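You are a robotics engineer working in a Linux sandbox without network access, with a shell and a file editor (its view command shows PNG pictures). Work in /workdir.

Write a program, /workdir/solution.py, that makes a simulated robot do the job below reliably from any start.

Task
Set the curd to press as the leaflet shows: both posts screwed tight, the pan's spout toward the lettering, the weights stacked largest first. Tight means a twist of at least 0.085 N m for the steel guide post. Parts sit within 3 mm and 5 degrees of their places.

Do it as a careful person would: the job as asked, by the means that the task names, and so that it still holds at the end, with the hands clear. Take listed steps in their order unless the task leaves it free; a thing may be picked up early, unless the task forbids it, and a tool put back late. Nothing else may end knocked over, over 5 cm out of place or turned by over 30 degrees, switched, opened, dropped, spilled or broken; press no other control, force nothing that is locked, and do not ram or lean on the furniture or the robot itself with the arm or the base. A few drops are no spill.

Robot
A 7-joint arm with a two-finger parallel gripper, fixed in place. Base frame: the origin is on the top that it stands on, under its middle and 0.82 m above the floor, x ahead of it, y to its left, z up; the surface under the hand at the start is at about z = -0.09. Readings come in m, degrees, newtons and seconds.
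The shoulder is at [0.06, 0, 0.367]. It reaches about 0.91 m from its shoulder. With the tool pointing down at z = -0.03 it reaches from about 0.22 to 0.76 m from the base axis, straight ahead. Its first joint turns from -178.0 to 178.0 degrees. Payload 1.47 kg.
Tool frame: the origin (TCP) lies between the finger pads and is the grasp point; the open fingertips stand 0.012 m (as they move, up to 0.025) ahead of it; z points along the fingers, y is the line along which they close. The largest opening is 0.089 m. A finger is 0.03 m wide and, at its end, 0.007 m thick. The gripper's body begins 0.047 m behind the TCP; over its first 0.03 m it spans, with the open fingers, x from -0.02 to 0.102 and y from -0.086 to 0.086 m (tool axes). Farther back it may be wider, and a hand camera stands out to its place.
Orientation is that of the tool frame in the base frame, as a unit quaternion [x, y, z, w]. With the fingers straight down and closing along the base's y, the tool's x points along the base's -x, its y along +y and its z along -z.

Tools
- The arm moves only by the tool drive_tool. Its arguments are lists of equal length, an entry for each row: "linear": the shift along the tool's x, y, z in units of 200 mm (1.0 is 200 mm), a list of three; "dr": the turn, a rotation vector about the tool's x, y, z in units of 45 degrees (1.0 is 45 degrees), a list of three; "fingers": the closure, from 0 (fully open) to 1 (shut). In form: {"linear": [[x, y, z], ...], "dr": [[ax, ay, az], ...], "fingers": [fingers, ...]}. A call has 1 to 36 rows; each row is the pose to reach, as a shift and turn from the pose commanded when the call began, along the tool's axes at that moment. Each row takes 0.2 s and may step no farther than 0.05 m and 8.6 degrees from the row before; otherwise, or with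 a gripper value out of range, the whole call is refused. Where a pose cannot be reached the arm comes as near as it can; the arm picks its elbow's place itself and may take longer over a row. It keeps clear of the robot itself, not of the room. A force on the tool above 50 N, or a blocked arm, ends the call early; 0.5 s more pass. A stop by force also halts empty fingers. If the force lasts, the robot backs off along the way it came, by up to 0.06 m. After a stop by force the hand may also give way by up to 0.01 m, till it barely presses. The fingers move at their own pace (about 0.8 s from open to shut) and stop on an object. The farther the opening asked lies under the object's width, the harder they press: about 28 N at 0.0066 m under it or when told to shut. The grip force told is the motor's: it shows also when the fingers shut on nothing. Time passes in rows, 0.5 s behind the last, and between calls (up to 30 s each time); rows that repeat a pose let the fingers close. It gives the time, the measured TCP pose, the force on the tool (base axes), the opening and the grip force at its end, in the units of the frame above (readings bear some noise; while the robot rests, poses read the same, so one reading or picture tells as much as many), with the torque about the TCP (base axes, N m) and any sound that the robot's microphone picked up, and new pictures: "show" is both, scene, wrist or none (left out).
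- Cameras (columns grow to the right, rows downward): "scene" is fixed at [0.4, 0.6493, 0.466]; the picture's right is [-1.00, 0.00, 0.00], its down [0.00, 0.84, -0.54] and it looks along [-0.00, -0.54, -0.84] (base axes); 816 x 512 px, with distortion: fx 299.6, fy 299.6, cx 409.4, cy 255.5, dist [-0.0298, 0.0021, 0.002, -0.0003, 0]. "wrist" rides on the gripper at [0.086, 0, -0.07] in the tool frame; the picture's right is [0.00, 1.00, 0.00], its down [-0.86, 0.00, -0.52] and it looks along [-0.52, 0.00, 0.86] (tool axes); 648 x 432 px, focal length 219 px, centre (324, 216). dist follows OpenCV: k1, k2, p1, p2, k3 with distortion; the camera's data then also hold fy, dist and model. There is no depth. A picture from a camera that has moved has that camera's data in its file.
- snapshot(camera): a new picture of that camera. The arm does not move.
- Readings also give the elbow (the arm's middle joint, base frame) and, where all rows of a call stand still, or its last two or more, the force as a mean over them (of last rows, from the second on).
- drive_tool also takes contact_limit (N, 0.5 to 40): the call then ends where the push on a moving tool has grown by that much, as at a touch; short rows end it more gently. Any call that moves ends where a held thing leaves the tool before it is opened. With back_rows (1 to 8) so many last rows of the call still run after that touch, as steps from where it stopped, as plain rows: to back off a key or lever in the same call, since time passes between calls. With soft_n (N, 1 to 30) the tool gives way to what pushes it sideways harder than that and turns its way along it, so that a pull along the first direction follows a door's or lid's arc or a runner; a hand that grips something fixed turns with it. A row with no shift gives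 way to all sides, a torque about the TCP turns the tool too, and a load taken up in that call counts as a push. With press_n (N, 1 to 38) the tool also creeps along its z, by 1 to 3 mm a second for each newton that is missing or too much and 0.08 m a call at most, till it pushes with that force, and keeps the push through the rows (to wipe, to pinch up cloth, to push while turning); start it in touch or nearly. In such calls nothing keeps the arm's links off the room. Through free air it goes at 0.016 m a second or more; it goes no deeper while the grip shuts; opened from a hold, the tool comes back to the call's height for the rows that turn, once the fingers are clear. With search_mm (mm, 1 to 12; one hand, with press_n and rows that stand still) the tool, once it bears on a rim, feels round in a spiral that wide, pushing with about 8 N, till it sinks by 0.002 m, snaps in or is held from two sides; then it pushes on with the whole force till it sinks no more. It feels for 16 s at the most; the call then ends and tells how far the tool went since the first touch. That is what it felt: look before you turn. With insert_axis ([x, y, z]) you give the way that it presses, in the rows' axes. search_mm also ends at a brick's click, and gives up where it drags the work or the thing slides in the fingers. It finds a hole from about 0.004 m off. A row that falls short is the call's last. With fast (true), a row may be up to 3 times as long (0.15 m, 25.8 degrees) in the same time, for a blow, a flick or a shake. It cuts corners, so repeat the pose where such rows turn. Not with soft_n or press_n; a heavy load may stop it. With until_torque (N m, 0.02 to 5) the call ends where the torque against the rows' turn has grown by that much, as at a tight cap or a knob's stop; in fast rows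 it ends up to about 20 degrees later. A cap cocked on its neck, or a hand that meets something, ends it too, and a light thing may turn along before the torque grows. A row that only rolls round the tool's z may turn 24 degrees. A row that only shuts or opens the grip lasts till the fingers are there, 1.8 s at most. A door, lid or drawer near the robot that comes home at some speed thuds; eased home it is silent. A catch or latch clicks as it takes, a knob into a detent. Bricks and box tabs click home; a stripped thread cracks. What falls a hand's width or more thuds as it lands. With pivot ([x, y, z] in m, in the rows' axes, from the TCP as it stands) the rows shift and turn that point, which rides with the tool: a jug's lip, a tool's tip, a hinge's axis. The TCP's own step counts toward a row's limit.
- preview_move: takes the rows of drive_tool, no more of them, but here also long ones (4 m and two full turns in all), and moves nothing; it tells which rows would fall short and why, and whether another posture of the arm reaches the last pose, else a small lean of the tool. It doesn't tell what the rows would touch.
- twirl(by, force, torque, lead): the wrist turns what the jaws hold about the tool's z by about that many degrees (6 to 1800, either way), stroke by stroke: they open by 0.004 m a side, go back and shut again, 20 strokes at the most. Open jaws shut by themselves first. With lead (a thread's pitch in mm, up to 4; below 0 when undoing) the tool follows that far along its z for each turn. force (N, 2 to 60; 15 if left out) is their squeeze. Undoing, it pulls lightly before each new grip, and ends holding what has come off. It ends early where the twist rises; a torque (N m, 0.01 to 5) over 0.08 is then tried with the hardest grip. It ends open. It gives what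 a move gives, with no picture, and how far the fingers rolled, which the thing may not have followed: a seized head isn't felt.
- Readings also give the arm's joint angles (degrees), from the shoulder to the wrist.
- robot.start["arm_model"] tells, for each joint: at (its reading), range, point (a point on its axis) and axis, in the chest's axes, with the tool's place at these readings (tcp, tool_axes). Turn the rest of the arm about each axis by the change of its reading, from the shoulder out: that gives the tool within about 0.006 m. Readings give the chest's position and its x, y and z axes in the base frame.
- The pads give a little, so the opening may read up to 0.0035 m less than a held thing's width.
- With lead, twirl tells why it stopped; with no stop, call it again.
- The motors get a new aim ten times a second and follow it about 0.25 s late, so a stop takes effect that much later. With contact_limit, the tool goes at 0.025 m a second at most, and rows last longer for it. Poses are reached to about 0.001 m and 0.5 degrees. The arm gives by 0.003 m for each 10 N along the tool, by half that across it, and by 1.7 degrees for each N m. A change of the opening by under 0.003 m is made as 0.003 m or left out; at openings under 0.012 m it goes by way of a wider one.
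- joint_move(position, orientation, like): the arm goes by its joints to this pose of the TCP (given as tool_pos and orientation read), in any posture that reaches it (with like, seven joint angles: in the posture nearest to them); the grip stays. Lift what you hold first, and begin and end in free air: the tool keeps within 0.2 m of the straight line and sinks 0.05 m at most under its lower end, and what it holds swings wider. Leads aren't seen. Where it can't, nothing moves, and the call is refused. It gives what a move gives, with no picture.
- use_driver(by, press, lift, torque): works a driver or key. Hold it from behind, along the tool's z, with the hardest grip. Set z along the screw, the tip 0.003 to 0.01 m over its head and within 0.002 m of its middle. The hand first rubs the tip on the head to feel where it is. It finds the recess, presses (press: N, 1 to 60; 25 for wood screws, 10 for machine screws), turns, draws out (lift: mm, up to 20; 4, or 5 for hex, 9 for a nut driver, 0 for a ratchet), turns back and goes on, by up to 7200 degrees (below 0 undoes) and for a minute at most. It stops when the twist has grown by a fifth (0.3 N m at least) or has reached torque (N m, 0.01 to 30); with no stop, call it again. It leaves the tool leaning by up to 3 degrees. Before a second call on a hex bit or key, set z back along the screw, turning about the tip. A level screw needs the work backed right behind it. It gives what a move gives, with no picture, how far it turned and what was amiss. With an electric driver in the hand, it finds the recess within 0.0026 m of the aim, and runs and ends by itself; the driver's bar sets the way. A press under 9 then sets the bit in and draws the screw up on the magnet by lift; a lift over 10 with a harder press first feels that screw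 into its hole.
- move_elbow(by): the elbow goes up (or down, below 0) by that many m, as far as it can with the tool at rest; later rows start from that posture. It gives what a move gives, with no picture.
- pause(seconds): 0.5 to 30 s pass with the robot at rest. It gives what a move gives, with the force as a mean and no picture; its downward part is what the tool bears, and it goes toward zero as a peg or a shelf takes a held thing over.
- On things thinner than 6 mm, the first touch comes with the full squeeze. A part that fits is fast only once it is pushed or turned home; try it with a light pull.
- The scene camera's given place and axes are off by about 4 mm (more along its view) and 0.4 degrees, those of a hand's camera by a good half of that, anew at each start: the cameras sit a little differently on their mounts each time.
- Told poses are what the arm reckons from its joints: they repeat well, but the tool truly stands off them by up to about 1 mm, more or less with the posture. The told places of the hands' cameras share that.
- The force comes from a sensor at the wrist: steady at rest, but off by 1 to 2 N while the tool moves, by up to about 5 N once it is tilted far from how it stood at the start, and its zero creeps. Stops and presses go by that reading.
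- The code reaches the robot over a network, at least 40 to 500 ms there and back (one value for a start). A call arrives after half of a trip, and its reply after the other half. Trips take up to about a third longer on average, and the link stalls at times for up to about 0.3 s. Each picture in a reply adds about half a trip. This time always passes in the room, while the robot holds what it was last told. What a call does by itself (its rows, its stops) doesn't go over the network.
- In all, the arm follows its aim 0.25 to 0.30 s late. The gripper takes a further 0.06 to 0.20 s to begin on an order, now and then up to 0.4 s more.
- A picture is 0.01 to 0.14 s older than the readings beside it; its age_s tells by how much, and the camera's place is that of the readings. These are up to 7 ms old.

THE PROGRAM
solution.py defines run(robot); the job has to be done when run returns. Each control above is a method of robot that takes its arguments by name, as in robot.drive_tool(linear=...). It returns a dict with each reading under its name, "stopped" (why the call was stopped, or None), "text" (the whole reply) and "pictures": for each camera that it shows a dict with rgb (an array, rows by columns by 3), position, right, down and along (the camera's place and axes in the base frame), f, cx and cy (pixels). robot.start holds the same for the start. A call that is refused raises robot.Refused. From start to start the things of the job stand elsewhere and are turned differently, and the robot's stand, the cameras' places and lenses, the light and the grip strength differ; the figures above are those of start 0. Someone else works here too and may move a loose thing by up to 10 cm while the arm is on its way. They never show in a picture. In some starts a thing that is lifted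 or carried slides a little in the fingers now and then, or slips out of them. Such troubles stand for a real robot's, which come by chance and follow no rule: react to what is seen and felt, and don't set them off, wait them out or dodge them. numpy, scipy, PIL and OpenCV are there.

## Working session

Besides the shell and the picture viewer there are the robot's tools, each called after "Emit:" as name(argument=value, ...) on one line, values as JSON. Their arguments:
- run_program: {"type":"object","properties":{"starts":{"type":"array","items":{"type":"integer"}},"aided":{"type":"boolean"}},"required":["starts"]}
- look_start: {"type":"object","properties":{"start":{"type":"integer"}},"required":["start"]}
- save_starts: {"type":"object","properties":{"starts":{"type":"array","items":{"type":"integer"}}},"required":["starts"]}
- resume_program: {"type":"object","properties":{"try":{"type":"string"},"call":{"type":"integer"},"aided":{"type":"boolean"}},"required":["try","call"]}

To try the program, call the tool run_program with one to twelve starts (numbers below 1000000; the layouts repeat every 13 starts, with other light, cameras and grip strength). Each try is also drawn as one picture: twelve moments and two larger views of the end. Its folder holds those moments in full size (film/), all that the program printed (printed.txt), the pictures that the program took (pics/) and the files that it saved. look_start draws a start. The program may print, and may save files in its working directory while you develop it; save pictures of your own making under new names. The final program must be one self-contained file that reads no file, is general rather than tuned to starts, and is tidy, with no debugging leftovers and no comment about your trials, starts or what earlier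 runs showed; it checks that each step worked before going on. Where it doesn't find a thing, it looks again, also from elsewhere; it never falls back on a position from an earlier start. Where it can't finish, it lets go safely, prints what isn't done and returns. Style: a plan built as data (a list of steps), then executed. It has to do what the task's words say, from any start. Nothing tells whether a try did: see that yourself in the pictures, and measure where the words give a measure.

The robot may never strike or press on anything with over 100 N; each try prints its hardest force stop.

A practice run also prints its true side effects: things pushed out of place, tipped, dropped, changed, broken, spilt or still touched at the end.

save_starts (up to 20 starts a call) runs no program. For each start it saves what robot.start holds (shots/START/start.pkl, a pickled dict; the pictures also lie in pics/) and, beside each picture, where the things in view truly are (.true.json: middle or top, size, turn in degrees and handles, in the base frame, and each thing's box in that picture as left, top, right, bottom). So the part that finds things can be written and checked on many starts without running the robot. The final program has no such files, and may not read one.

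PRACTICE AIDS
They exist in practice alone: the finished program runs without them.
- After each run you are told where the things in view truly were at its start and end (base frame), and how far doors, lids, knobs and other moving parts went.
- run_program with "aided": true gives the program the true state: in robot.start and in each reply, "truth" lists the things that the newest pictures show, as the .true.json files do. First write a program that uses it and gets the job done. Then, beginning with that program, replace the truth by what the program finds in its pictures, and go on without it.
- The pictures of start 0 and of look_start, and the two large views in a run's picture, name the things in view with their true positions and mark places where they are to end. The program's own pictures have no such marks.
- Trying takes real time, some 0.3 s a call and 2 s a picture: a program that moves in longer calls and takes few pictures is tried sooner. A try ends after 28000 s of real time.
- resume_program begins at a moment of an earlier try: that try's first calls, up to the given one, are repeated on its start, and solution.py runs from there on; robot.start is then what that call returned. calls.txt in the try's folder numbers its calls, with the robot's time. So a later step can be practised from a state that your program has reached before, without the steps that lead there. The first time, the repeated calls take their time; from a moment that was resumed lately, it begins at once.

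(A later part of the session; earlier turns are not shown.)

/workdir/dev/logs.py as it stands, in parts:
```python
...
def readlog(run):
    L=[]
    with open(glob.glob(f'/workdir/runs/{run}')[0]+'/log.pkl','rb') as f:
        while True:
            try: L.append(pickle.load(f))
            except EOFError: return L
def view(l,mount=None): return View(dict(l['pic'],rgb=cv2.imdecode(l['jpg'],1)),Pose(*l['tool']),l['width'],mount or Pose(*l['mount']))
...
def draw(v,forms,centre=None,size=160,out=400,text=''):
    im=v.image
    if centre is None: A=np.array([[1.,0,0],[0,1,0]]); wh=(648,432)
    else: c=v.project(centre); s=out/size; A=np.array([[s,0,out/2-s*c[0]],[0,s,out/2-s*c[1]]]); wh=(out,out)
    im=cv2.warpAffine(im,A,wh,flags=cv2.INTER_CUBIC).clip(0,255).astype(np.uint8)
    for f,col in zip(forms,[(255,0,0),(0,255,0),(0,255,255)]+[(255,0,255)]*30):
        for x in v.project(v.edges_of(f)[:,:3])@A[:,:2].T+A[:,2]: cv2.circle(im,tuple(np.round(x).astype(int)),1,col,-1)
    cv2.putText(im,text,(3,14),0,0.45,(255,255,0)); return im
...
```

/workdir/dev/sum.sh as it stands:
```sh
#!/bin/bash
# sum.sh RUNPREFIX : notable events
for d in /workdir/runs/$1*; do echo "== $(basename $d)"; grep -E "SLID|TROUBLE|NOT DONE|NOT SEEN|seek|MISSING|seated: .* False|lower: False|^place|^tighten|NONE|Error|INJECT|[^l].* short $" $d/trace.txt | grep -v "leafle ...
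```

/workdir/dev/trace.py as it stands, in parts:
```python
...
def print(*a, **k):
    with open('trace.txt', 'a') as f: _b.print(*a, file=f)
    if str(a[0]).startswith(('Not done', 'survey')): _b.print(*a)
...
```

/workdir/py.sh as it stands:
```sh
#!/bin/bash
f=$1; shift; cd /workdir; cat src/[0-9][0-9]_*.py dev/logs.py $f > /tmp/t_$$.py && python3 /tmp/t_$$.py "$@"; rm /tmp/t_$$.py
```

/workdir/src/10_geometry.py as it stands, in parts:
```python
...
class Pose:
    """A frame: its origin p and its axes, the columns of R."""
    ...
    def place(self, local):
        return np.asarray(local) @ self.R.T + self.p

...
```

Emit:
run_program(starts=[58,59,60,61,62,65,66,67,68,69], aided=true)

```text
start 58: the program ran to its end; ended at 1532 s after 432 calls; force stops 0; side effects: none; picture: runs/024_start58/film.png
truly, at the start (base frame, m): cheese press base middle [0.499, -0.022, 0.02], turned 136.0 degrees; blue whey pan middle [0.337, -0.196, 0.011], turned 55.0 degrees; wrapped curd middle [0.599, -0.375, 0.02], turned 96.0 degrees; perforated cheese hoop middle [0.225, -0.024, 0.035], turned 145.0 degrees; wooden follower middle [0.435, -0.35, 0.028], turned -77.0 degrees; pressing bar middle [0.301, 0.173, 0.05], turned -50.0 degrees; large iron weight middle [0.64, -0.13, 0.014], turned -54.0 degrees; medium iron weight middle [0.379, -0.072, 0.011], turned 34.0 degrees; small iron weight middle [0.242, 0.1, 0.011], turned -91.0 degrees; steel guide post middle [0.754, -0.149, 0.088], turned -77.0 degrees; steel guide post middle [0.768, -0.208, 0.088], turned -77.0 degrees; curd stand middle [0.504, -0.253, 0.003], turned -45.0 degrees
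truly, at the end (base frame, m): cheese press base middle [0.499, -0.022, 0.02], turned 136.0 degrees; blue whey pan middle [0.508, -0.013, 0.032], turned 136.0 degrees; wrapped curd middle [0.5, -0.022, 0.051], turned 139.0 degrees; perforated cheese hoop middle [0.13, 0.053, 0.03], turned 20.0 degrees; wooden follower middle [0.435, -0.35, 0.028], turned -77.0 degrees; pressing bar middle [0.301, 0.173, 0.05], turned -50.0 degrees; large iron weight middle [0.64, -0.13, 0.014], turned -54.0 degrees; medium iron weight middle [0.379, -0.072, 0.011], turned 34.0 degrees; small iron weight middle [0.242, 0.101, 0.011], turned -91.0 degrees; steel guide post middle [0.438, 0.038, 0.107], turned -53.0 degrees; steel guide post middle [0.56, -0.081, 0.107], turned -61.0 degrees; orange entrance slide middle [-0.057, 0.254, 0.058], turned -45.0 degrees; green feeder middle [-0.101, 0.337, 0.052], turned -45.0 degrees; small hive body middle [-0.218, 0.49, 0.066], turned -45.0 degrees; slotted door rest middle [-0.048, 0.263, 0.016], turned 45.0 degrees; hive roof middle [0.092, 0.389, 0.035], turned -45.0 degrees
Not done: place hoop, place follower, place bar, place large weight, place medium weight, place small weight

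start 59: the program ran to its end; ended at 664 s after 318 calls; force stops 0; side effects: none; picture: runs/024_start59/film.png
truly, at the start (base frame, m): cheese press base middle [0.468, 0.303, -0.07], turned 134.0 degrees; blue whey pan middle [0.674, 0.199, -0.079], turned -51.0 degrees; wrapped curd middle [0.412, 0.574, -0.064], turned 163.0 degrees; perforated cheese hoop middle [0.725, 0.366, -0.055], turned -155.0 degrees; wooden follower middle [0.555, 0.543, -0.062], turned -122.0 degrees; pressing bar middle [0.763, 0.132, -0.04], turned -125.0 degrees; large iron weight middle [0.152, 0.461, -0.076], turned -1.0 degrees; medium iron weight middle [0.226, 0.603, -0.079], turned -50.0 degrees; small iron weight middle [0.632, 0.315, -0.079], turned -7.0 degrees; steel guide post middle [0.295, 0.46, -0.002], turned 137.0 degrees; steel guide post middle [0.251, 0.501, -0.002], turned 137.0 degrees; drilled post rest middle [0.273, 0.481, -0.072], turned 137.0 degrees; leaflet middle [0.326, 0.182, 0.043], turned 134.0 degrees
truly, at the end (base frame, m): cheese press base middle [0.463, 0.286, -0.07], turned 126.0 degrees; blue whey pan middle [0.674, 0.199, -0.079], turned -51.0 degrees; wrapped curd middle [0.414, 0.576, -0.064], turned 159.0 degrees; perforated cheese hoop middle [0.725, 0.366, -0.055], turned -155.0 degrees; wooden follower middle [0.555, 0.543, -0.062], turned -122.0 degrees; pressing bar middle [0.763, 0.132, -0.04], turned -125.0 degrees; large iron weight middle [0.152, 0.461, -0.076], turned -1.0 degrees; medium iron weight middle [0.226, 0.603, -0.079], turned -50.0 degrees; small iron weight middle [0.632, 0.315, -0.079], turned -7.0 degrees; steel guide post middle [0.514, 0.218, 0.017], turned -95.0 degrees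; steel guide post middle [0.443, 0.519, -0.082], turned -120.0 degrees; leaflet middle [0.323, 0.181, 0.043], turned 133.0 degrees; drilled post rest middle [0.272, 0.48, -0.072], turned 137.0 degrees
Not done: place second post, tighten second post, place pan, place curd, place hoop, place follower, place bar, place large weight, place medium weight, place small weight

start 60: the program ran to its end; ended at 1068 s after 401 calls; force stops 0; side effects: cp weight large on the floor; cp weight large was dropped, not set down; cp curd was dropped, not set down; cp pan was dropped, not set down; picture: runs/024_start60/film.png
truly, at the start (base frame, m): cheese press base middle [0.564, -0.07, -0.07], turned 85.0 degrees; blue whey pan middle [0.576, -0.351, -0.079], turned -14.0 degrees; wrapped curd middle [0.628, 0.254, -0.07], turned -125.0 degrees; perforated cheese hoop middle [0.803, -0.09, -0.055], turned 113.0 degrees; wooden follower middle [0.751, 0.003, -0.062], turned -134.0 degrees; pressing bar middle [0.444, -0.315, -0.04], turned -75.0 degrees; large iron weight middle [0.313, 0.256, -0.076], turned 79.0 degrees; medium iron weight middle [0.457, 0.116, -0.079], turned 111.0 degrees; small iron weight middle [0.755, -0.369, -0.079], turned -57.0 degrees; steel guide post middle [0.497, 0.201, -0.002], turned 93.0 degrees; steel guide post middle [0.493, 0.261, -0.002], turned 93.0 degrees; leaflet middle [0.279, -0.016, 0.043], turned 91.0 degrees; sock middle [-0.031, -0.227, 0.005], its own corners (two of the hem, then the upper outer ends) [[0.123, -0.344, 0.007], [0.029, -0.159, 0.002], [-0.218, -0.158, 0.003], [-0.211, -0.238, 0.003]], the middle of its top edge [0.019, -0.243, 0.002], 100% lying open; leaflet middle [0.25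, -0.6, 0.043], turned 90.0 degrees
truly, at the end (base frame, m): cheese press base middle [0.564, -0.071, -0.07], turned 85.0 degrees; blue whey pan middle [0.578, -0.072, -0.058], turned 85.0 degrees; perforated cheese hoop middle [0.566, -0.071, -0.03], turned -117.0 degrees; wooden follower middle [0.566, -0.07, 0.008], turned 176.0 degrees; pressing bar middle [0.565, -0.071, 0.086], turned -95.0 degrees; medium iron weight middle [0.442, 0.113, -0.079], turned 119.0 degrees; small iron weight middle [0.755, -0.369, -0.079], turned -57.0 degrees; steel guide post middle [0.557, -0.155, 0.017], turned 19.0 degrees; steel guide post middle [0.572, 0.014, 0.017], turned 76.0 degrees; leaflet middle [0.279, -0.016, 0.043], turned 91.0 degrees; curd stand middle [0.623, 0.136, -0.087], turned 89.0 degrees; drilled post rest middle [0.493, 0.247, -0.072], turned 100.0 degrees
Not done: place large weight, place medium weight, place small weight

start 61: the program ran to its end; ended at 769 s after 214 calls; force stops 0; side effects: none; picture: runs/024_start61/film.png
truly, at the start (base frame, m): cheese press base middle [0.487, 0.322, -0.07], turned 148.0 degrees; blue whey pan middle [0.658, 0.208, -0.079], turned 142.0 degrees; wrapped curd middle [0.445, 0.605, -0.07], turned -7.0 degrees; perforated cheese hoop middle [0.656, 0.378, -0.055], turned 149.0 degrees; wooden follower middle [0.604, 0.459, -0.062], turned -122.0 degrees; pressing bar middle [0.631, 0.065, -0.04], turned 135.0 degrees; large iron weight middle [0.318, 0.407, -0.076], turned 128.0 degrees; medium iron weight middle [0.129, 0.419, -0.079], turned 125.0 degrees; small iron weight middle [0.72, 0.129, -0.079], turned 140.0 degrees; steel guide post middle [0.281, 0.542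, -0.002], turned 136.0 degrees; steel guide post middle [0.238, 0.584, -0.002], turned 136.0 degrees; drilled post rest middle [0.26, 0.563, -0.072], turned 136.0 degrees; leaflet middle [0.299, 0.21, 0.043], turned 135.0 degrees; curd stand middle [0.38, 0.501, -0.087], turned 135.0 degrees
truly, at the end (base frame, m): cheese press base middle [0.487, 0.322, -0.07], turned 148.0 degrees; blue whey pan middle [0.725, 0.255, -0.079], turned 55.0 degrees; wrapped curd middle [0.445, 0.605, -0.07], turned -7.0 degrees; perforated cheese hoop middle [0.656, 0.378, -0.055], turned 149.0 degrees; wooden follower middle [0.604, 0.459, -0.062], turned -122.0 degrees; pressing bar middle [0.631, 0.065, -0.04], turned 135.0 degrees; large iron weight middle [0.318, 0.407, -0.076], turned 128.0 degrees; medium iron weight middle [0.129, 0.419, -0.079], turned 125.0 degrees; small iron weight middle [0.72, 0.129, -0.079], turned 140.0 degrees; steel guide post middle [0.56, 0.277, 0.017], turned 57.0 degrees; steel guide post middle [0.415, 0.367, 0.017], turned 121.0 degrees; cork bung middle [0.886, 0.066, -0.078], turned 135.0 degrees; orange entrance slide middle [0.941, -0.007, -0.032], turned 135.0 degrees; slotted door rest middle [0.932, -0.016, -0.074], turned -135.0 degrees; leaflet middle [0.299, 0.21, 0.043], turned 135.0 degrees; hive roof middle [0.792, -0.141, -0.055], turned 135.0 degrees
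Not done: place pan, place curd, place hoop, place follower, place bar, place large weight, place medium weight, place small weight

start 62: the program ran to its end; ended at 278 s after 146 calls; force stops 0; side effects: none; picture: runs/024_start62/film.png
truly, at the start (base frame, m): cheese press base middle [0.516, 0.288, -0.07], turned 134.0 degrees; blue whey pan middle [0.713, 0.185, -0.079], turned 106.0 degrees; wrapped curd middle [0.267, 0.562, -0.07], turned 39.0 degrees; perforated cheese hoop middle [0.671, 0.447, -0.055], turned -159.0 degrees; wooden follower middle [0.351, 0.373, -0.062], turned -118.0 degrees; pressing bar middle [0.643, 0.034, -0.04], turned 141.0 degrees; large iron weight middle [0.565, 0.494, -0.076], turned 46.0 degrees; medium iron weight middle [0.462, 0.605, -0.079], turned 117.0 degrees; small iron weight middle [0.746, 0.031, -0.079], turned -43.0 degrees; steel guide post middle [0.205, 0.4, -0.002], turned 166.0 degrees; steel guide post middle [0.147, 0.414, -0.002], turned 166.0 degrees; leaflet middle [0.298, 0.112, 0.043], turned 134.0 degrees; drilled post rest middle [0.176, 0.407, -0.072], turned 166.0 degrees; curd stand middle [0.416, 0.465, -0.087], turned 135.0 degrees
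truly, at the end (base frame, m): cheese press base middle [0.516, 0.288, -0.07], turned 134.0 degrees; blue whey pan middle [0.713, 0.185, -0.079], turned 106.0 degrees; wrapped curd middle [0.267, 0.562, -0.07], turned 39.0 degrees; perforated cheese hoop middle [0.671, 0.447, -0.055], turned -159.0 degrees; wooden follower middle [0.351, 0.373, -0.062], turned -118.0 degrees; pressing bar middle [0.643, 0.034, -0.04], turned 141.0 degrees; large iron weight middle [0.565, 0.494, -0.076], turned 46.0 degrees; medium iron weight middle [0.462, 0.605, -0.079], turned 117.0 degrees; small iron weight middle [0.746, 0.031, -0.079], turned -43.0 degrees; steel guide post middle [0.57, 0.224, 0.017], turned -177.0 degrees; steel guide post middle [0.147, 0.414, -0.002], turned 166.0 degrees; leaflet middle [0.298, 0.112, 0.043], turned 134.0 degrees; curd stand middle [0.416, 0.465, -0.087], turned 135.0 degrees; cork bung middle [0.921, 0.03, -0.078], turned 135.0 degrees
Not done: place first post, tighten first post, place second post, tighten second post, place pan, place curd, place hoop, place follower, place bar, place large weight, place medium weight, place small weight

start 65: the program ran to its end; ended at 600 s after 186 calls; force stops 0; side effects: none; picture: runs/024_start65/film.png
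truly, at the start (base frame, m): cheese press base middle [0.492, 0.345, -0.07], turned 141.0 degrees; blue whey pan middle [0.73, 0.282, -0.079], turned 132.0 degrees; wrapped curd middle [0.333, 0.538, -0.07], turned -81.0 degrees; perforated cheese hoop middle [0.701, 0.425, -0.055], turned 120.0 degrees; wooden follower middle [0.555, 0.5, -0.062], turned -96.0 degrees; pressing bar middle [0.625, 0.116, -0.04], turned 136.0 degrees; large iron weight middle [0.296, 0.433, -0.076], turned -76.0 degrees; medium iron weight middle [0.338, 0.683, -0.079], turned 136.0 degrees; small iron weight middle [0.707, 0.136, -0.079], turned -29.0 degrees; steel guide post middle [0.188, 0.462, -0.002], turned 119.0 degrees; steel guide post middle [0.159, 0.514, -0.002], turned 119.0 degrees; leaflet middle [0.338, 0.162, 0.043], turned 133.0 degrees; leaflet middle [0.671, -0.248, 0.043], turned 135.0 degrees; hive roof middle [0.827, -0.106, -0.055], turned 135.0 degrees; purple cell plug middle [0.879, 0.059, -0.078], turned 135.0 degrees; sock middle [0.209, -0.182, 0.005], its own corners (two of the hem, then the upper outer ends) [[0.401, -0.156, 0.007], [0.204, -0.092, 0.002], [0.028, -0.266, 0.003], [0.09, -0.318, 0.003]], the middle of its top edge [0.256, -0.159, 0.002], 100% lying open
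truly, at the end (base frame, m): cheese press base middle [0.491, 0.344, -0.07], turned 141.0 degrees; blue whey pan middle [0.5, 0.354, -0.058], turned 140.0 degrees; wrapped curd middle [0.392, 0.443, -0.064], turned -99.0 degrees; perforated cheese hoop middle [0.701, 0.425, -0.055], turned 120.0 degrees; wooden follower middle [0.555, 0.5, -0.062], turned -96.0 degrees; pressing bar middle [0.625, 0.116, -0.04], turned 136.0 degrees; large iron weight middle [0.296, 0.433, -0.076], turned -76.0 degrees; medium iron weight middle [0.338, 0.683, -0.079], turned 136.0 degrees; small iron weight middle [0.707, 0.136, -0.079], turned -29.0 degrees; steel guide post middle [0.557, 0.29, 0.017], turned 67.0 degrees; steel guide post middle [0.426, 0.398, 0.017], turned 97.0 degrees
Not done: place curd, place hoop, place follower, place bar, place large weight, place medium weight, place small weight

start 66: the program ran to its end; ended at 375 s after 138 calls; force stops 0; side effects: none; picture: runs/024_start66/film.png
truly, at the start (base frame, m): cheese press base middle [0.524, 0.174, -0.07], turned 136.0 degrees; blue whey pan middle [0.771, 0.25, -0.079], turned 148.0 degrees; wrapped curd middle [0.48, 0.483, -0.07], turned -45.0 degrees; perforated cheese hoop middle [0.701, 0.374, -0.055], turned 77.0 degrees; wooden follower middle [0.708, 0.098, -0.062], turned 8.0 degrees; pressing bar middle [0.721, -0.059, -0.04], turned 128.0 degrees; large iron weight middle [0.208, 0.256, -0.076], turned 16.0 degrees; medium iron weight middle [0.426, 0.567, -0.079], turned -163.0 degrees; small iron weight middle [0.631, 0.27, -0.079], turned -115.0 degrees; steel guide post middle [0.341, 0.375, -0.002], turned 125.0 degrees; steel guide post middle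 [0.306, 0.424, -0.002], turned 125.0 degrees; drilled post rest middle [0.324, 0.399, -0.072], turned 125.0 degrees; leaflet middle [0.371, 0.031, 0.043], turned 137.0 degrees; curd stand middle [0.486, 0.395, -0.087], turned 135.0 degrees
truly, at the end (base frame, m): cheese press base middle [0.524, 0.174, -0.07], turned 136.0 degrees; blue whey pan middle [0.771, 0.25, -0.079], turned 148.0 degrees; perforated cheese hoop middle [0.701, 0.374, -0.055], turned 77.0 degrees; wooden follower middle [0.708, 0.098, -0.062], turned 8.0 degrees; pressing bar middle [0.721, -0.059, -0.04], turned 128.0 degrees; large iron weight middle [0.208, 0.256, -0.076], turned 16.0 degrees; medium iron weight middle [0.426, 0.567, -0.079], turned -163.0 degrees; small iron weight middle [0.631, 0.27, -0.079], turned -115.0 degrees; steel guide post middle [0.585, 0.115, 0.017], turned 58.0 degrees; steel guide post middle [0.381, 0.191, -0.082], turned 31.0 degrees; drilled post rest middle [0.324, 0.399, -0.072], turned 125.0 degrees; leaflet middle [0.371, 0.03, 0.043], turned 137.0 degrees
Not done: place second post, tighten second post, place pan, place curd, place hoop, place follower, place bar, place large weight, place medium weight, place small weight

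start 67: the program ran to its end; ended at 1071 s after 355 calls; force stops 0; side effects: none; picture: runs/024_start67/film.png
truly, at the start (base frame, m): cheese press base middle [0.524, 0.24, -0.07], turned 142.0 degrees; blue whey pan middle [0.753, 0.35, -0.079], turned -136.0 degrees; wrapped curd middle [0.487, 0.45, -0.066], turned 50.0 degrees; perforated cheese hoop middle [0.585, 0.383, -0.055], turned 129.0 degrees; wooden follower middle [0.681, 0.139, -0.062], turned 17.0 degrees; pressing bar middle [0.601, -0.052, -0.04], turned 46.0 degrees; large iron weight middle [0.36, 0.338, -0.076], turned -69.0 degrees; medium iron weight middle [0.298, 0.476, -0.079], turned 7.0 degrees; small iron weight middle [0.743, 0.025, -0.079], turned -3.0 degrees; steel guide post middle [0.23, 0.313, -0.002], turned 147.0 degrees; steel guide post middle [0.179, 0.346, -0.002], turned 147.0 degrees; drilled post rest middle [0.204, 0.329, -0.072], turned 147.0 degrees; curd stand middle [0.431, 0.448, -0.087], turned 103.0 degrees; leaflet middle [0.342, 0.06, 0.043], turned 135.0 degrees
truly, at the end (base frame, m): cheese press base middle [0.524, 0.239, -0.07], turned 142.0 degrees; blue whey pan middle [0.533, 0.249, -0.058], turned 142.0 degrees; wrapped curd middle [0.524, 0.239, -0.039], turned -91.0 degrees; perforated cheese hoop middle [0.524, 0.24, -0.03], turned 91.0 degrees; wooden follower middle [0.838, 0.102, -0.07], turned 92.0 degrees; pressing bar middle [0.601, -0.052, -0.04], turned 46.0 degrees; large iron weight middle [0.36, 0.338, -0.076], turned -69.0 degrees; medium iron weight middle [0.298, 0.476, -0.079], turned 7.0 degrees; small iron weight middle [0.743, 0.025, -0.079], turned -3.0 degrees; steel guide post middle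 [0.591, 0.187, 0.017], turned 57.0 degrees; steel guide post middle [0.457, 0.292, 0.017], turned 110.0 degrees
Not done: place follower, place bar, place large weight, place medium weight, place small weight

start 68: the program ran to its end; ended at 1033 s after 439 calls; force stops 0; side effects: cp bar was dropped, not set down; cp weight medium was dropped, not set down; cp curd was dropped, not set down; picture: runs/024_start68/film.png
truly, at the start (base frame, m): cheese press base middle [0.553, -0.208, -0.07], turned 97.0 degrees; blue whey pan middle [0.701, -0.472, -0.079], turned 51.0 degrees; wrapped curd middle [0.465, 0.08, -0.07], turned 89.0 degrees; perforated cheese hoop middle [0.709, -0.268, -0.055], turned -22.0 degrees; wooden follower middle [0.741, -0.144, -0.062], turned 88.0 degrees; pressing bar middle [0.474, -0.474, -0.04], turned -98.0 degrees; large iron weight middle [0.545, -0.007, -0.076], turned -65.0 degrees; medium iron weight middle [0.816, 0.004, -0.079], turned 38.0 degrees; small iron weight middle [0.575, -0.474, -0.079], turned -106.0 degrees; steel guide post middle [0.546, 0.09, -0.002], turned 62.0 degrees; steel guide post middle [0.574, 0.143, -0.002], turned 62.0 degrees; drilled post rest middle [0.56, 0.116, -0.072], turned 62.0 degrees; curd stand middle [0.673, -0.015, -0.087], turned 90.0 degrees; leaflet middle [0.318, -0.197, 0.043], turned 92.0 degrees
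truly, at the end (base frame, m): cheese press base middle [0.553, -0.208, -0.07], turned 97.0 degrees; blue whey pan middle [0.567, -0.207, -0.058], turned 97.0 degrees; perforated cheese hoop middle [0.553, -0.208, -0.03], turned -44.0 degrees; wooden follower middle [0.554, -0.209, 0.008], turned 65.0 degrees; pressing bar middle [0.553, -0.209, 0.086], turned 97.0 degrees; large iron weight middle [0.553, -0.209, 0.066], turned -133.0 degrees; medium iron weight middle [0.553, -0.209, 0.091], turned -35.0 degrees; small iron weight middle [0.553, -0.208, 0.114], turned -84.0 degrees; steel guide post middle [0.564, -0.292, 0.017], turned 13.0 degrees; steel guide post middle [0.542, -0.124, 0.017], turned 35.0 degrees; leaflet middle [0.312, -0.196, 0.043], turned 91.0 degrees; curd stand middle [0.673, -0.015, -0.087], turned 90.0 degrees; drilled post rest middle [0.56, 0.116, -0.072], turned 63.0 degrees

start 69: the program ran to its end; ended at 844 s after 238 calls; force stops 0; side effects: none; picture: runs/024_start69/film.png
truly, at the start (base frame, m): cheese press base middle [0.479, 0.267, -0.07], turned 135.0 degrees; blue whey pan middle [0.664, 0.193, -0.079], turned 131.0 degrees; wrapped curd middle [0.541, 0.44, -0.07], turned 23.0 degrees; perforated cheese hoop middle [0.646, 0.38, -0.055], turned 118.0 degrees; wooden follower middle [0.733, 0.323, -0.062], turned -80.0 degrees; pressing bar middle [0.638, 0.052, -0.04], turned -47.0 degrees; large iron weight middle [0.493, 0.566, -0.076], turned 18.0 degrees; medium iron weight middle [0.322, 0.375, -0.079], turned -53.0 degrees; small iron weight middle [0.76, 0.092, -0.079], turned 39.0 degrees; steel guide post middle [0.255, 0.426, -0.002], turned 158.0 degrees; steel guide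 post middle [0.2, 0.449, -0.002], turned 158.0 degrees; leaflet middle [0.398, 0.051, 0.043], turned 127.0 degrees
truly, at the end (base frame, m): cheese press base middle [0.48, 0.267, -0.07], turned 135.0 degrees; blue whey pan middle [0.584, 0.095, -0.064], turned -16.0 degrees; wrapped curd middle [0.541, 0.44, -0.07], turned 23.0 degrees; perforated cheese hoop middle [0.646, 0.38, -0.055], turned 118.0 degrees; wooden follower middle [0.733, 0.323, -0.062], turned -80.0 degrees; pressing bar middle [0.638, 0.052, -0.04], turned -47.0 degrees; large iron weight middle [0.493, 0.566, -0.076], turned 18.0 degrees; medium iron weight middle [0.322, 0.375, -0.079], turned -53.0 degrees; small iron weight middle [0.76, 0.092, -0.079], turned 39.0 degrees; steel guide post middle [0.54, 0.207, 0.017], turned 173.0 degrees; steel guide post middle [0.419, 0.327, 0.017], turned 131.0 degrees; leaflet middle [0.398, 0.051, 0.043], turned 127.0 degrees; purple cell plug middle [0.879, -0.012, -0.078], turned 135.0 degrees; cork bung middle [0.921, 0.03, -0.078], turned 135.0 degrees; hive roof middle [0.827, -0.177, -0.055], turned 135.0 degrees; orange entrance slide middle [0.976, -0.042, -0.032], turned 135.0 degrees
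Not done: place pan, place curd, place hoop, place follower, place bar, place large weight, place medium weight, place small weight
```

```bash
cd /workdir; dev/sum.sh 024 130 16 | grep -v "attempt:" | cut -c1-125
```

```text
== 024_start58
INJECT drop of curd from 228 mm at 0.09 m/s
 TROUBLE in drive_tool insert/carry: it slipped out of the fingers
place curd: it slipped out of the fingers
 seek: curd 4 views 0.78 at [ 589.8 -275.5 -0.3] leeway 0 err [ 0.8 -0.5 -0.3] lean 0.0/0
INJECT drop of hoop from 196 mm at 0.05 m/s
 TROUBLE in drive_tool insert/carry: it slipped out of the fingers
place hoop: it slipped out of the fingers
 seek: hoop 4 views 0.38 at [138.7 91.8 30.2] leeway 0 err [11.8 3.9 0.2] lean 90.0/90
 seek: hoop 8 views 0.37 at [139.2 90.8 29. ] leeway 0 err [15.4 3.4 -1. ] lean 90.0/90
place hoop: there is no way to grasp it
 seek: hoop 4 views 0.29 at [106.6 324.5 61. ] leeway 3 err [ 0.9 246.4 29.4] lean 87.3/90
 seek: hoop 8 views 0.29 at [130.8 89. 27.8] leeway 0 err [11.6 2.7 -2.2] lean 90.0/90
 TROUBLE in joint_move overview/views_from: joint_move was refused: it found no way there; nothing moved
== 024_start59
 TROUBLE in joint_move find_base/views_from: joint_move was refused: it found no way there; nothing moved
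 TROUBLE in joint_move insert/carry: it slipped out of the fingers
place first post: it slipped out of the fingers
 seek: first post 4 views 0.41 at [517.4 326.8 -43.6] leeway 3 err [-3. -1.6 12.5] lean 89.3/90
 in_fingers: first post 0.62 hold [53.3 -0.5 72.7] [-46.6 0.2] err [-3.8 3.3 1.2] lean 89.4/90 SLID
 in_fingers: first post 0.61 hold [51.1 0.3 81.5] [-43.9 -0. ] err [-0.2 0.6 1.8] lean 4.4/178 SLID
 lower: False above 14.3
 lower: False above 14.4
 in_fingers: first post 0.65 hold [55.8 0.5 87.4] [-43.2 -0.3] err [ 0.1 0.4 -6.6] lean 0.6/176 SLID
 in_fingers: first post 0.64 hold [49. 0.5 93.2] [-39.2 -0.3] err [-1.2 -0.6 -6.6] lean 5.8/176 SLID
 lower: False above 14.7
 lower: False above 14.5
 in_fingers: first post 0.84 hold [79.6 -2.6 62.2] [-52.7 1.6] err [-0.2 0.8 -1.1] lean 89.1/90 SLID
INJECT drop of second post from 77 mm at 0.09 m/s
== 024_start60
INJECT drop of pan from 222 mm at 0.09 m/s
 TROUBLE in drive_tool insert/carry: it slipped out of the fingers
place pan: it slipped out of the fingers
 seek: pan 4 views 0.62 at [ 565.9 -235.9 -89.3] leeway 0 err [-0.8 -1.9 0.7] lean 0.0/0 yaw -0.8
INJECT drop of curd from 220 mm at 0.09 m/s
 TROUBLE in drive_tool insert/carry: it slipped out of the fingers
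place curd: it slipped out of the fingers
 seek: curd 4 views 0.69 at [619.1 82.8 -81.4] leeway 3 err [ 0. -2. 3.5] lean 5.0/12
 in_fingers: curd 0.68 hold [ 3.3 -0.2 34.8] [-9.1 -0. ] err [ 0.4 -1.6 0.9] lean 12.2/12 SLID
INJECT drop of large weight from 278 mm at 0.09 m/s
 TROUBLE in drive_tool insert/carry: it slipped out of the fingers
place large weight: it slipped out of the fingers
 seek: large weight 4 views 0.16 at [448.9 110.5 -71.6] leeway 3 err [-1967.2 -327.8 733.4] lean 1.2/90
== 024_start61
 TROUBLE in joint_move find_base/views_from: joint_move was refused: it found no way there; nothing moved
INJECT drop of pan from 220 mm at 0.06 m/s
 TROUBLE in drive_tool insert/carry: it slipped out of the fingers
place pan: it slipped out of the fingers
 seek: pan 4 views 0.45 at [728.7 246.4 -88.9] leeway 0 err [ 60. 45.7 -217.9] lean 0.0/1 yaw 93.4
 search: pan MISSING
place pan: it is not where it was
 seek: pan 4 views 0.40 at [729.3 245.9 -87.2] leeway 0
 search: pan MISSING
place pan: the fingers did not get round it
 search: pan MISSING
place pan: the fingers did not get round it
== 024_start62
INJECT drop of first post from 106 mm at 0.04 m/s
 TROUBLE in drive_tool insert/carry: it slipped out of the fingers
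place first post: it slipped out of the fingers
 seek: first post 4 views 0.54 at [189.3 502.6 -80.8] leeway 0 err [ 1. -1.6 1.2] lean 90.0/90
 in_fingers: first post 0.56 hold [ 72.7 -0.5 111.1] [-43.6 0.2] err [ 2.7 -3.1 -10.1] lean 71.3/113 SLID
 in_fingers: first post 0.67 hold [ 40.1 -0.1 130. ] [-30.2 0.1] err [ 5.5 -5.4 -6.6] lean 53.7/132 SLID
 in_fingers: first post 0.76 hold [ 35.2 0.3 135. ] [-27.5 0. ] err [-4. -9.8 0.3] lean 3.0/172 SLID
 lower: False above 14.8
 lower: False above 13.8
 lower: False above 14.0
 lower: False above 14.8
 lower: False above 14.5
 lower: False above 14.8
place first post: it cannot be put down
== 024_start65
INJECT drop of curd from 221 mm at 0.05 m/s
 TROUBLE in drive_tool insert/carry: it slipped out of the fingers
place curd: it slipped out of the fingers
 seek: curd 4 views 0.53 at [412.2 440.5 -65.8] leeway 0 err [ 0.4 0.2 -1.8] lean 90.0/90
 TROUBLE in joint_move take/reach_for: joint_move was refused: it found no way there; nothing moved
place curd: joint_move was refused: it found no way there; nothing moved
 TROUBLE in joint_move take/reach_for: joint_move was refused: it found no way there; nothing moved
place curd: joint_move was refused: it found no way there; nothing moved
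 TROUBLE in joint_move take/reach_for: joint_move was refused: it found no way there; nothing moved
place curd: joint_move was refused: it found no way there; nothing moved
 TROUBLE in joint_move take/reach_for: joint_move was refused: it found no way there; nothing moved
place curd: joint_move was refused: it found no way there; nothing moved
== 024_start66
INJECT drop of second post from 79 mm at 0.06 m/s
 TROUBLE in drive_tool insert/carry: it slipped out of the fingers
place second post: it slipped out of the fingers
 seek: second post 4 views 0.45 at [401. 223.9 -79.7] leeway 0 err [-15.8 28.9 -11.7] lean 90.0/79
 in_fingers: second post 0.66 hold [76.5 2.7 68.6] [-53.9 -1.5] err [-12.7 20.6 -28.6] lean 88.0/80 SLID
 lower: False above 15.7
 in_fingers: second post 0.44 hold [85.7 2.2 73.6] [-53.6 -1. ] err [ 1.8 -29.7 14.8] lean 1.2/169 SLID
 in_fingers: second post 0.52 hold [116. 2.5 10.6] [-54.3 -2.7] err [ -1. -10.7 -10.2] lean 38.7/168 SLID
place second post: it cannot be put down
place second post: it cannot be put down
place second post: it cannot be put down
place second post: it cannot be put down
== 024_start67
INJECT drop of curd from 124 mm at 0.07 m/s
 TROUBLE in drive_tool insert/carry: it slipped out of the fingers
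place curd: it slipped out of the fingers
 seek: curd 4 views 0.73 at [489.1 412. -89.8] leeway 0 err [ 0.1 -0. 0.2] lean 0.0/0
INJECT drop of follower from 221 mm at 0.07 m/s
 TROUBLE in drive_tool insert/carry: it slipped out of the fingers
place follower: it slipped out of the fingers
 seek: follower 4 views 0.37 at [810.1 106.1 -61. ] leeway 0 err [-1.6 0.3 1.1] lean 73.5/107
 seek: follower 8 views 0.18 at [801. 107.5 -61.5] leeway 0 err [-10.7 1.5 0.7] lean 73.5/107
 seek: follower 12 views 0.34 at [809.8 106.4 -61.1] leeway 0 err [-1.8 1.5 1.1] lean 73.5/107
place follower: there is no way to grasp it
 seek: follower 4 views 0.40 at [810.6 106.9 -60.5] leeway 0 err [-1. 2. 1.7] lean 73.5/107
== 024_start68
INJECT drop of second post from 78 mm at 0.09 m/s
 TROUBLE in drive_tool insert/carry: it slipped out of the fingers
place second post: it slipped out of the fingers
 seek: second post 4 views 0.73 at [573.5 142.3 -81.5] leeway 0 err [-0.4 -0.6 0.5] lean 0.1/0
INJECT drop of curd from 223 mm at 0.08 m/s
 TROUBLE in drive_tool insert/carry: it slipped out of the fingers
place curd: it slipped out of the fingers
 seek: curd 4 views 0.55 at [527.9 -47.7 -64. ] leeway 0 err [-0.3 -0.4 1. ] lean 90.0/90
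 in_fingers: curd 0.63 hold [ 0.4 -0.2 35. ] [-0.2 0. ] err [ 0.3 -0.3 0.9] lean 0.1/180 SLID
INJECT drop of bar from 222 mm at 0.05 m/s
 TROUBLE in drive_tool insert/carry: it slipped out of the fingers
place bar: it slipped out of the fingers
== 024_start69
INJECT drop of pan from 222 mm at 0.05 m/s
 TROUBLE in drive_tool insert/carry: it slipped out of the fingers
place pan: it slipped out of the fingers
 seek: pan 4 views 0.43 at [580.9 84. -71.7] leeway 6 err [-1.4 0.5 4.7] lean 9.4/168 yaw -179.5
 search: pan MISSING
place pan: it is not where it was
 seek: pan 4 views 0.47 at [581.2 83. -71.7] leeway 0 err [-1.1 -0.5 4.7] lean 9.4/168 yaw -179.6
 search: pan MISSING
place pan: it is not where it was
 seek: pan 4 views 0.48 at [581. 83.1 -72.1] leeway 0 err [-1.2 -0.4 4.3] lean 9.4/168 yaw -179.7
 search: pan MISSING
place pan: it is not where it was
```

```bash
cd /workdir && awk '/INJECT/{f=1} f' runs/024_start62/trace.txt | grep -vE "^   view|follow_press" | sed 's/  */ /g; s/ miss \[[^]]*\]//; s/ \[[0-9.]*s\]$//' | cut -c1-130 | grep -vE "(insert/(lower|align|carry)) p" | head -50
```

```text
INJECT drop of first post from 106 mm at 0.04 m/s
 TROUBLE in drive_tool insert/carry: it slipped out of the fingers
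place first post: it slipped out of the fingers
 102.0 drive attempt/back_off p [339.6 375.9 209.9] F [0.2, 0.0, 0.0] w 28.4 g 0.1 
 attempt: place first post try 1 NOT DONE t=102
 104.2 drive place/find_again p [339.6 376. 209.5] F [0.2, 0.0, -0.1] w 88.8 g 0.1 
 106.1 joint overview/views_from p [479.9 399.5 241.5] F [0.7, -0.1, -0.1] w 88.8 g 0.1 
 108.3 joint overview/views_from p [335.1 261.6 241.3] F [0.7, 0.1, -0.4] w 88.8 g 0.0 
 110.5 joint overview/views_from p [229. 340.7 241.1] F [0.7, 0.1, 0.1] w 88.8 g 0.1 
 112.7 joint overview/views_from p [317.9 519.3 240.9] F [0.7, -0.6, 0.2] w 88.8 g 0.1 
 search: rack 0.79
 seek: first post 4 views 0.54 at [189.3 502.6 -80.8] leeway 0 err [ 1. -1.6 1.2] lean 90.0/90
 choose_grasp: first post r 0.519 tilt 68 at [ 0. 23. 117.3] yaw 63
 132.9 drive take/reach_for p [318. 519.3 241. ] F [0.6, -0.4, 0.0] w 37.6 g 0.3 
 136.0 joint take/reach_for p [276.3 425.1 31.8] F [0.4, -0.6, 0.4] w 37.3 g 0.1 
 sight: first post True 0.58 err [ 0.7 -1.6 1.1] lean 90.0/90
 140.1 drive take/reach_for p [276.8 424.9 -17.9] F [0.8, -0.4, 0.6] w 37.6 g 0.1 
 sight: first post True 0.58 err [ 1.7 -2. 1. ] lean 90.0/90
 143.7 drive take/reach_for p [277.6 423.9 -57.9] F [0.4, -0.6, 0.5] w 37.3 g 0.1 
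 145.8 drive place/take p [277.6 424. -57.7] F [0.4, -0.4, 0.4] w 15.8 g 27.9 
 148.7 drive place/take p [277.3 424. -12.5] F [0.8, -0.3, -1.1] w 15.8 g 27.7 
 in_fingers: first post 0.56 hold [ 72.7 -0.5 111.1] [-43.6 0.2] err [ 2.7 -3.1 -10.1] lean 71.3/113 SLID
 152.7 drive place/take p [277.2 424.4 31.8] F [-0.3, -0.4, -1.9] w 15.5 g 27.2 
 in_fingers: first post 0.67 hold [ 40.1 -0.1 130. ] [-30.2 0.1] err [ 5.5 -5.4 -6.6] lean 53.7/132 SLID
 156.4 drive place/take p [277.2 424.1 77.2] F [0.3, -0.8, -2.2] w 15.5 g 27.5 
 in_fingers: first post 0.78 hold [ 39.7 0.1 130.3] [-30. 0.1] err [ 5.7 -5.7 -6.4] lean 53.3/133
 in_fingers: first post 0.74 hold [ 39.9 0.2 130.5] [-30. 0.1] err [ 5.8 -4.5 -6.6] lean 53.4/133
 in_fingers: first post 0.68 hold [ 40. 0.4 130.4] [-30. 0.] err [-3.6 -8.2 1.9] lean 0.3/172
 in_fingers: first post 0.76 hold [ 35.2 0.3 135. ] [-27.5 0. ] err [-4. -9.8 0.3] lean 3.0/172 SLID
 in_fingers: first post 0.83 hold [ 35.2 0.2 134.9] [-27.4 -0. ] err [-3.9 -9.2 0.8] lean 3.0/172
 in_fingers: first post 0.87 hold [ 35.1 0.4 135. ] [-27.3 -0.1] err [-6.7 -7.9 0.9] lean 0.3/175
 in_fingers: first post 0.88 hold [ 35.2 0.4 134.9] [-27.4 -0.1] err [-6.7 -7.5 0.8] lean 0.3/175
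 in_fingers: first post 0.88 hold [ 35.2 0.3 134.9] [-27.3 -0.1] err [-6.6 -7.5 0.8] lean 0.3/175
 in_fingers: first post 0.86 hold [ 35.5 0.1 134.9] [-27.4 -0. ] err [-5.8 -7.7 0.2] lean 0.3/175
 lower: False above 14.8
 in_fingers: first post 0.90 hold [ 35.5 0.2 134.8] [-27.3 -0.1] err [-6.8 -7.8 -0.1] lean 0.3/175
 in_fingers: first post 0.90 hold [ 35.4 0.1 134.8] [-27.3 -0.1] err [-6.8 -7.7 -0. ] lean 0.4/175
 in_fingers: first post 0.86 hold [ 35.6 0. 134.8] [-27.3 -0.1] err [-6.3 -7. -0.6] lean 0.4/175
 lower: False above 13.8
 in_fingers: first post 0.86 hold [ 35.7 0.2 134.7] [-27.3 -0.1] err [-6.6 -7.3 0.3] lean 0.4/176
 in_fingers: first post 0.84 hold [ 35.7 0.1 134.7] [-27.2 -0.2] err [-6.6 -7.3 0.3] lean 0.4/176
 in_fingers: first post 0.84 hold [ 35.8 0. 134.7] [-27.2 -0.2] err [-6.7 -7.1 -0.3] lean 0.4/176
 lower: False above 14.0
 in_fingers: first post 0.84 hold [ 35.6 0.4 134.7] [-27.2 -0.3] err [-9.2 -3.8 0.2] lean 0.3/175
 in_fingers: first post 0.86 hold [ 35.6 0.5 134.7] [-27.1 -0.3] err [-9.2 -3.8 0.2] lean 0.3/175
 in_fingers: first post 0.83 hold [ 35.7 0.5 134.7] [-27.1 -0.3] err [-8.7 -2.5 0.1] lean 0.2/175
 lower: False above 14.8
 in_fingers: first post 0.86 hold [ 35.5 0.4 134.7] [-27. -0.4] err [-7.5 -5. -0.2] lean 0.0/176
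 in_fingers: first post 0.86 hold [ 35.5 0.4 134.7] [-27. -0.4] err [-7.4 -4.9 -0.2] lean 0.1/176
 in_fingers: first post 0.83 hold [ 35.8 0.2 134.6] [-27. -0.4] err [-7.5 -5. 0.4] lean 0.2/176
```

```bash
cd /workdir && cat src/20_shapes.py | sed -n 1,161p
```

```text
# ---------------------------------------------------------------- what the things look like

# Colours as log ratios (red to green, blue to green, green), less those of the table top.
WOOD = (0.0, 0.0, 0.0)
SLATE = (-0.23, 0.36, -0.39)
BLUE = (-0.5, 0.61, -0.23)
CREAM = (-0.15, 0.28, 0.22)
WALNUT = (0.1, 0.08, -0.53)
IRON = (-0.16, 0.31, -0.62)
STEEL = (-0.17, 0.34, 0.15)
PINE = (-0.05, 0.05, 0.08)
PAPER = (-0.14, 0.27, -0.04)
BEECH = (0.08, -0.11, -0.18)


@dataclass(eq=False)
class Shape:
    """Solids that block sight and motion, edges (point, direction) and spots (point, colour)."""
    solids: list
    edges: np.ndarray
    spots: np.ndarray
    symmetry: float = 0.0

    def at(self, pose):
        return Shape([s.at(pose) for s in self.solids],
                     np.c_[pose.place(self.edges[:, :3]), self.edges[:, 3:] @ pose.R.T],
                     np.c_[pose.place(self.spots[:, :3]), self.spots[:, 3:]], self.symmetry)

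    def __add__(self, other):
        return Shape(self.solids + other.solids, np.vstack([self.edges, other.edges]),
                     np.vstack([self.spots, other.spots]), self.symmetry)

    def squeezed(self, share):
        """Narrowed along y, as a soft thing is by the fingers."""
        edges = self.edges * (1, share, 1, 1, share, 1)
        return Shape(self.solids, np.c_[edges[:, :3], unit(edges[:, 3:])], self.spots, self.symmetry)

    def from_above(self):
        """What shows of it from high above."""
        eye = self.middle + UP
        edges = self.contour(eye)
        hidden = np.any([s.hides(edges[:, :3], eye) for s in self.solids], axis=0)
        return Shape(self.solids, edges[~hidden], self.spots, 2 * np.pi)

    @property
    def radius(self):
        return np.hypot(*self.edges[:, :2].T).max()

    @property
    def middle(self):
        return (self.edges[:, :3].min(0) + self.edges[:, :3].max(0)) / 2

    @property
    def end_for_end(self):
        return Pose(2 * self.middle, turn([np.pi, 0, 0]))

    def turns(self, pose):
        """The poses in which it looks as at pose; for a round thing, some of them."""
        return [pose @ upright(np.zeros(3), yaw) for yaw in np.arange(0, 2 * np.pi - DEG, self.symmetry or 15 * DEG)]

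    def like(self, pose, other):
        """Of the poses in which it looks as at pose, the one nearest to other."""
        yaw = (pose.inverse() @ other).yaw
        return pose @ upright(np.zeros(3), round(yaw / self.symmetry) * self.symmetry if self.symmetry else yaw)

    def contour(self, eye):
        """The edges, and the outlines of the round solids as seen from eye."""
        rows = [self.edges]
        for s in self.solids:
            x, y, _ = s.pose.local(eye)
            if s.round and s.half[2] > 2 * MM and np.hypot(x, y) > 1.3 * s.half[0]:
                for side in (-1, 1):
                    rim = s.half[0] * heading(np.arctan2(y, x) + side * np.arccos(s.half[0] / np.hypot(x, y)))
                    rows.append(line(*s.pose.place([rim - s.half[2] * UP, rim + s.half[2] * UP])))
        return np.vstack(rows)


def line(a, b, pitch=3 * MM):
    count = max(1, round(np.linalg.norm(b - a) / pitch))
    share = (np.arange(count)[:, None] + 0.5) / count
    return np.c_[a + share * (b - a), np.tile(unit(b - a), (count, 1))]


def path(corners, z):
    """Edges along level corners, in millimetres."""
    corners = np.c_[corners, np.full(len(corners), z)] * MM
    return np.vstack([line(a, b) for a, b in zip(corners, corners[1:])])


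def frame(x, y, z):
    return path([(x, y), (-x, y), (-x, -y), (x, -y), (x, y)], z)


def ring(radius, z, x=0, y=0):
    angles = np.linspace(0, 2 * np.pi, max(16, round(2 * radius)), endpoint=False)
    return np.array([np.r_[(radius * heading(a) + (x, y, z)) * MM, heading(a + np.pi / 2)] for a in angles])


def patch(colour, xs, ys, z):
    return np.array([(x * MM, y * MM, z * MM, *colour) for x in xs for y in ys])


def band(colour, radius, z):
    return np.array([(*(radius * heading(a) + z * UP) * MM, *colour) for a in np.arange(0, 360, 30) * DEG])


def shape(solids, edges, spots, symmetry=0):
    """Symmetry is the turn, in degrees, after which a thing looks the same; 0 for a round one."""
    return Shape(solids, np.vstack(edges), np.vstack(spots), symmetry * DEG)


def weight_shape(radius, height):
    return shape([rod(radius - 0.15, (0.5, height - 0.2))],
                 [ring(radius - 0.4, height - 0.5), ring(7.6, height), ring(radius - 0.25, 0.9)],
                 [band(IRON, radius - 6, height)])


def pan_shape():
    def rim(a):
        return path([(8, -a), (a, -a), (a, a), (-a, a), (-a, -a), (-8, -a)], 22)
    walls = [block((-48, 48), (side * 45.3, side * 48), (0, 22)) for side in (-1, 1)]
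    walls += [block((side * 45.3, side * 48), (-48, 48), (0, 22)) for side in (-1, 1)]
    return shape(walls + [block((-48, 48), (-48, 48), (0, 4)), block((-8, 8), (-74, -48), (4, 12.5)), rod(25, (4, 10))],
                 [rim(47.8), rim(45.2), frame(47.2, 47.2, 0), frame(45.2, 45.2, 4), ring(24.8, 10),
                  path([(7.7, -48), (7.7, -73), (-7.7, -73), (-7.7, -48)], 12.5)],
                 [band(BLUE, 18, 10), patch(BLUE, (-2, 2), (-68, -63, -58), 12.6)], 360)


def leaflet_shape():
    face = Solid(Pose(np.array([0, -21.5, 132]) * MM, turn([-29 * DEG, 0, 0])), np.array([210, 1.5, 152]) * MM)
    corners = face.pose.place(np.array([(1, -1, 1), (-1, -1, 1), (-1, -1, -1), (1, -1, -1), (1, -1, 1)]) * face.half)
    props = [block((-200, 200), (y, 96), (0, 1.6 * (y + 96))) for y in (-60, -20, 20)]
    spots = [patch(PAPER, (-202, 202), [0.554 * z - 99], z) for z in range(10, 260, 30)]
    spots += [patch(WOOD, (-222, 222), [0.554 * z - 99], z) for z in range(0, 70, 10)]
    spots += [patch(PAPER, (-120, -40, 40, 120), [0.554 * z - 99], z) for z in (10, 130, 250)]
    return shape([face] + props, [line(a, b, 6 * MM) for a, b in zip(corners, corners[1:])],
                 spots + [patch(WOOD, range(-200, 201, 50), [-110], 0)], 360)


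STUDS = (-85, 85)
RACK_HOLES = (-30, 30)
BASE = shape([block((-110, 110), (-65, 65), (0, 24.4))] + [rod(3.9, (27, 38), x) for x in STUDS],
             [frame(109.8, 64.9, 24.4), frame(109.8, 64.9, 0), frame(49, 49, 24.4)]
             + [ring(11, 27, x) for x in STUDS] + [ring(3, 39, x) for x in STUDS],
             [patch(SLATE, (-100, -62, 62, 100), (-54, -27, 27, 54), 24.4)], 180)
POST = shape([rod(8, (0, 157))], [ring(5.6, 160), ring(8, 0)], [band(STEEL, 2.5, 160)])
RACK = shape([block((-55, 55), (-32, 32), (0, 36))], [frame(55, 32, 35.7), frame(55, 32, 0)],
             [patch(PINE, (-45, -15, 15, 45), (-22, 22), 36)], 180)
PAN = pan_shape()
CURD = shape([rod(25.6, (8, 36)), rod(22.5, (0, 40))], [ring(23.7, 40), ring(25.3, 1.7)], [band(CREAM, 16, 40)])
HOOP = shape([rod(30.5, (0, 70))], [ring(30.5, 70), ring(28, 70), ring(30.5, 0.5)], [band(CREAM, 29.2, 70)])
FOLLOWER = shape([rod(26.2, (0.6, 11.6)), rod(13, (11.6, 55.6))],
                 [ring(26.1, 11.4), ring(26.2, 0.9), ring(12.6, 55.4), ring(12.9, 12.9)], [band(WOOD, 8, 56)])
BAR = shape([block((-106, 106), (-22, 22), (0, 15.8)), rod(6, (15.8, 98))],
            [frame(105.8, 21.8, 15.8), frame(105.8, 21.8, 0.4), ring(3.6, 100)] + [ring(8.8, 15.8, x) for x in STUDS],
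            [patch(WALNUT, (-101, -65, -35, 35, 65, 101), (-14, 14), 15.8)], 180)
LARGE, MEDIUM, SMALL = weight_shape(29, 28), weight_shape(25, 23), weight_shape(21, 22)
COASTER = shape([rod(44, (0, 6))], [ring(44, 6)], [band(CREAM, 32, 6)])
LEAFLET = leaflet_shape()
```

```bash
cd /workdir && cat dev/mont.py | head -20; cat > /tmp/v1.py <<'EOF'
ims=[]
for run in ['024_start62','024_start59','024_start66']:
    L=readlog(run)
    n=0
    for i,l in enumerate(L):
        for name in ('first post','second post'):
            if name in l['things'] and not l['held'] and 'reach_for' in l['where']:
                P=Pose(*l['things'][name][:2])
                if P.fallen and n<4 and l['things'][name][2] is None:
                    v=view(l); n+=1
                    for z in (0,0.16):
                        ims.append(draw(v,[],P.place([0,0,z]),size=70,out=210,text=f'{run[-2:]} {i} z{z}'))
print(len(ims))
rows=[np.hstack(ims[k:k+6]) for k in range(0,len(ims)-5,6)]
cv2.imwrite('/tmp/v1.png',np.vstack(rows)[...,::-1])
EOF
./py.sh /tmp/v1.py
```

```text
import cv2,numpy as np
def mont(ims,cols,path,scale=1):
    h=max(i.shape[0] for i in ims); w=max(i.shape[1] for i in ims)
    ims=[cv2.copyMakeBorder(i,0,h-i.shape[0],0,w-i.shape[1],cv2.BORDER_CONSTANT) for i in ims]
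    while len(ims)%cols: ims.append(np.zeros_like(ims[0]))
    m=np.vstack([np.hstack(ims[k:k+cols]) for k in range(0,len(ims),cols)])
    if scale!=1: m=cv2.resize(m,None,fx=scale,fy=scale,interpolation=cv2.INTER_CUBIC if scale>1 else cv2.INTER_AREA)
    cv2.imwrite(path,m[...,::-1])
16
```

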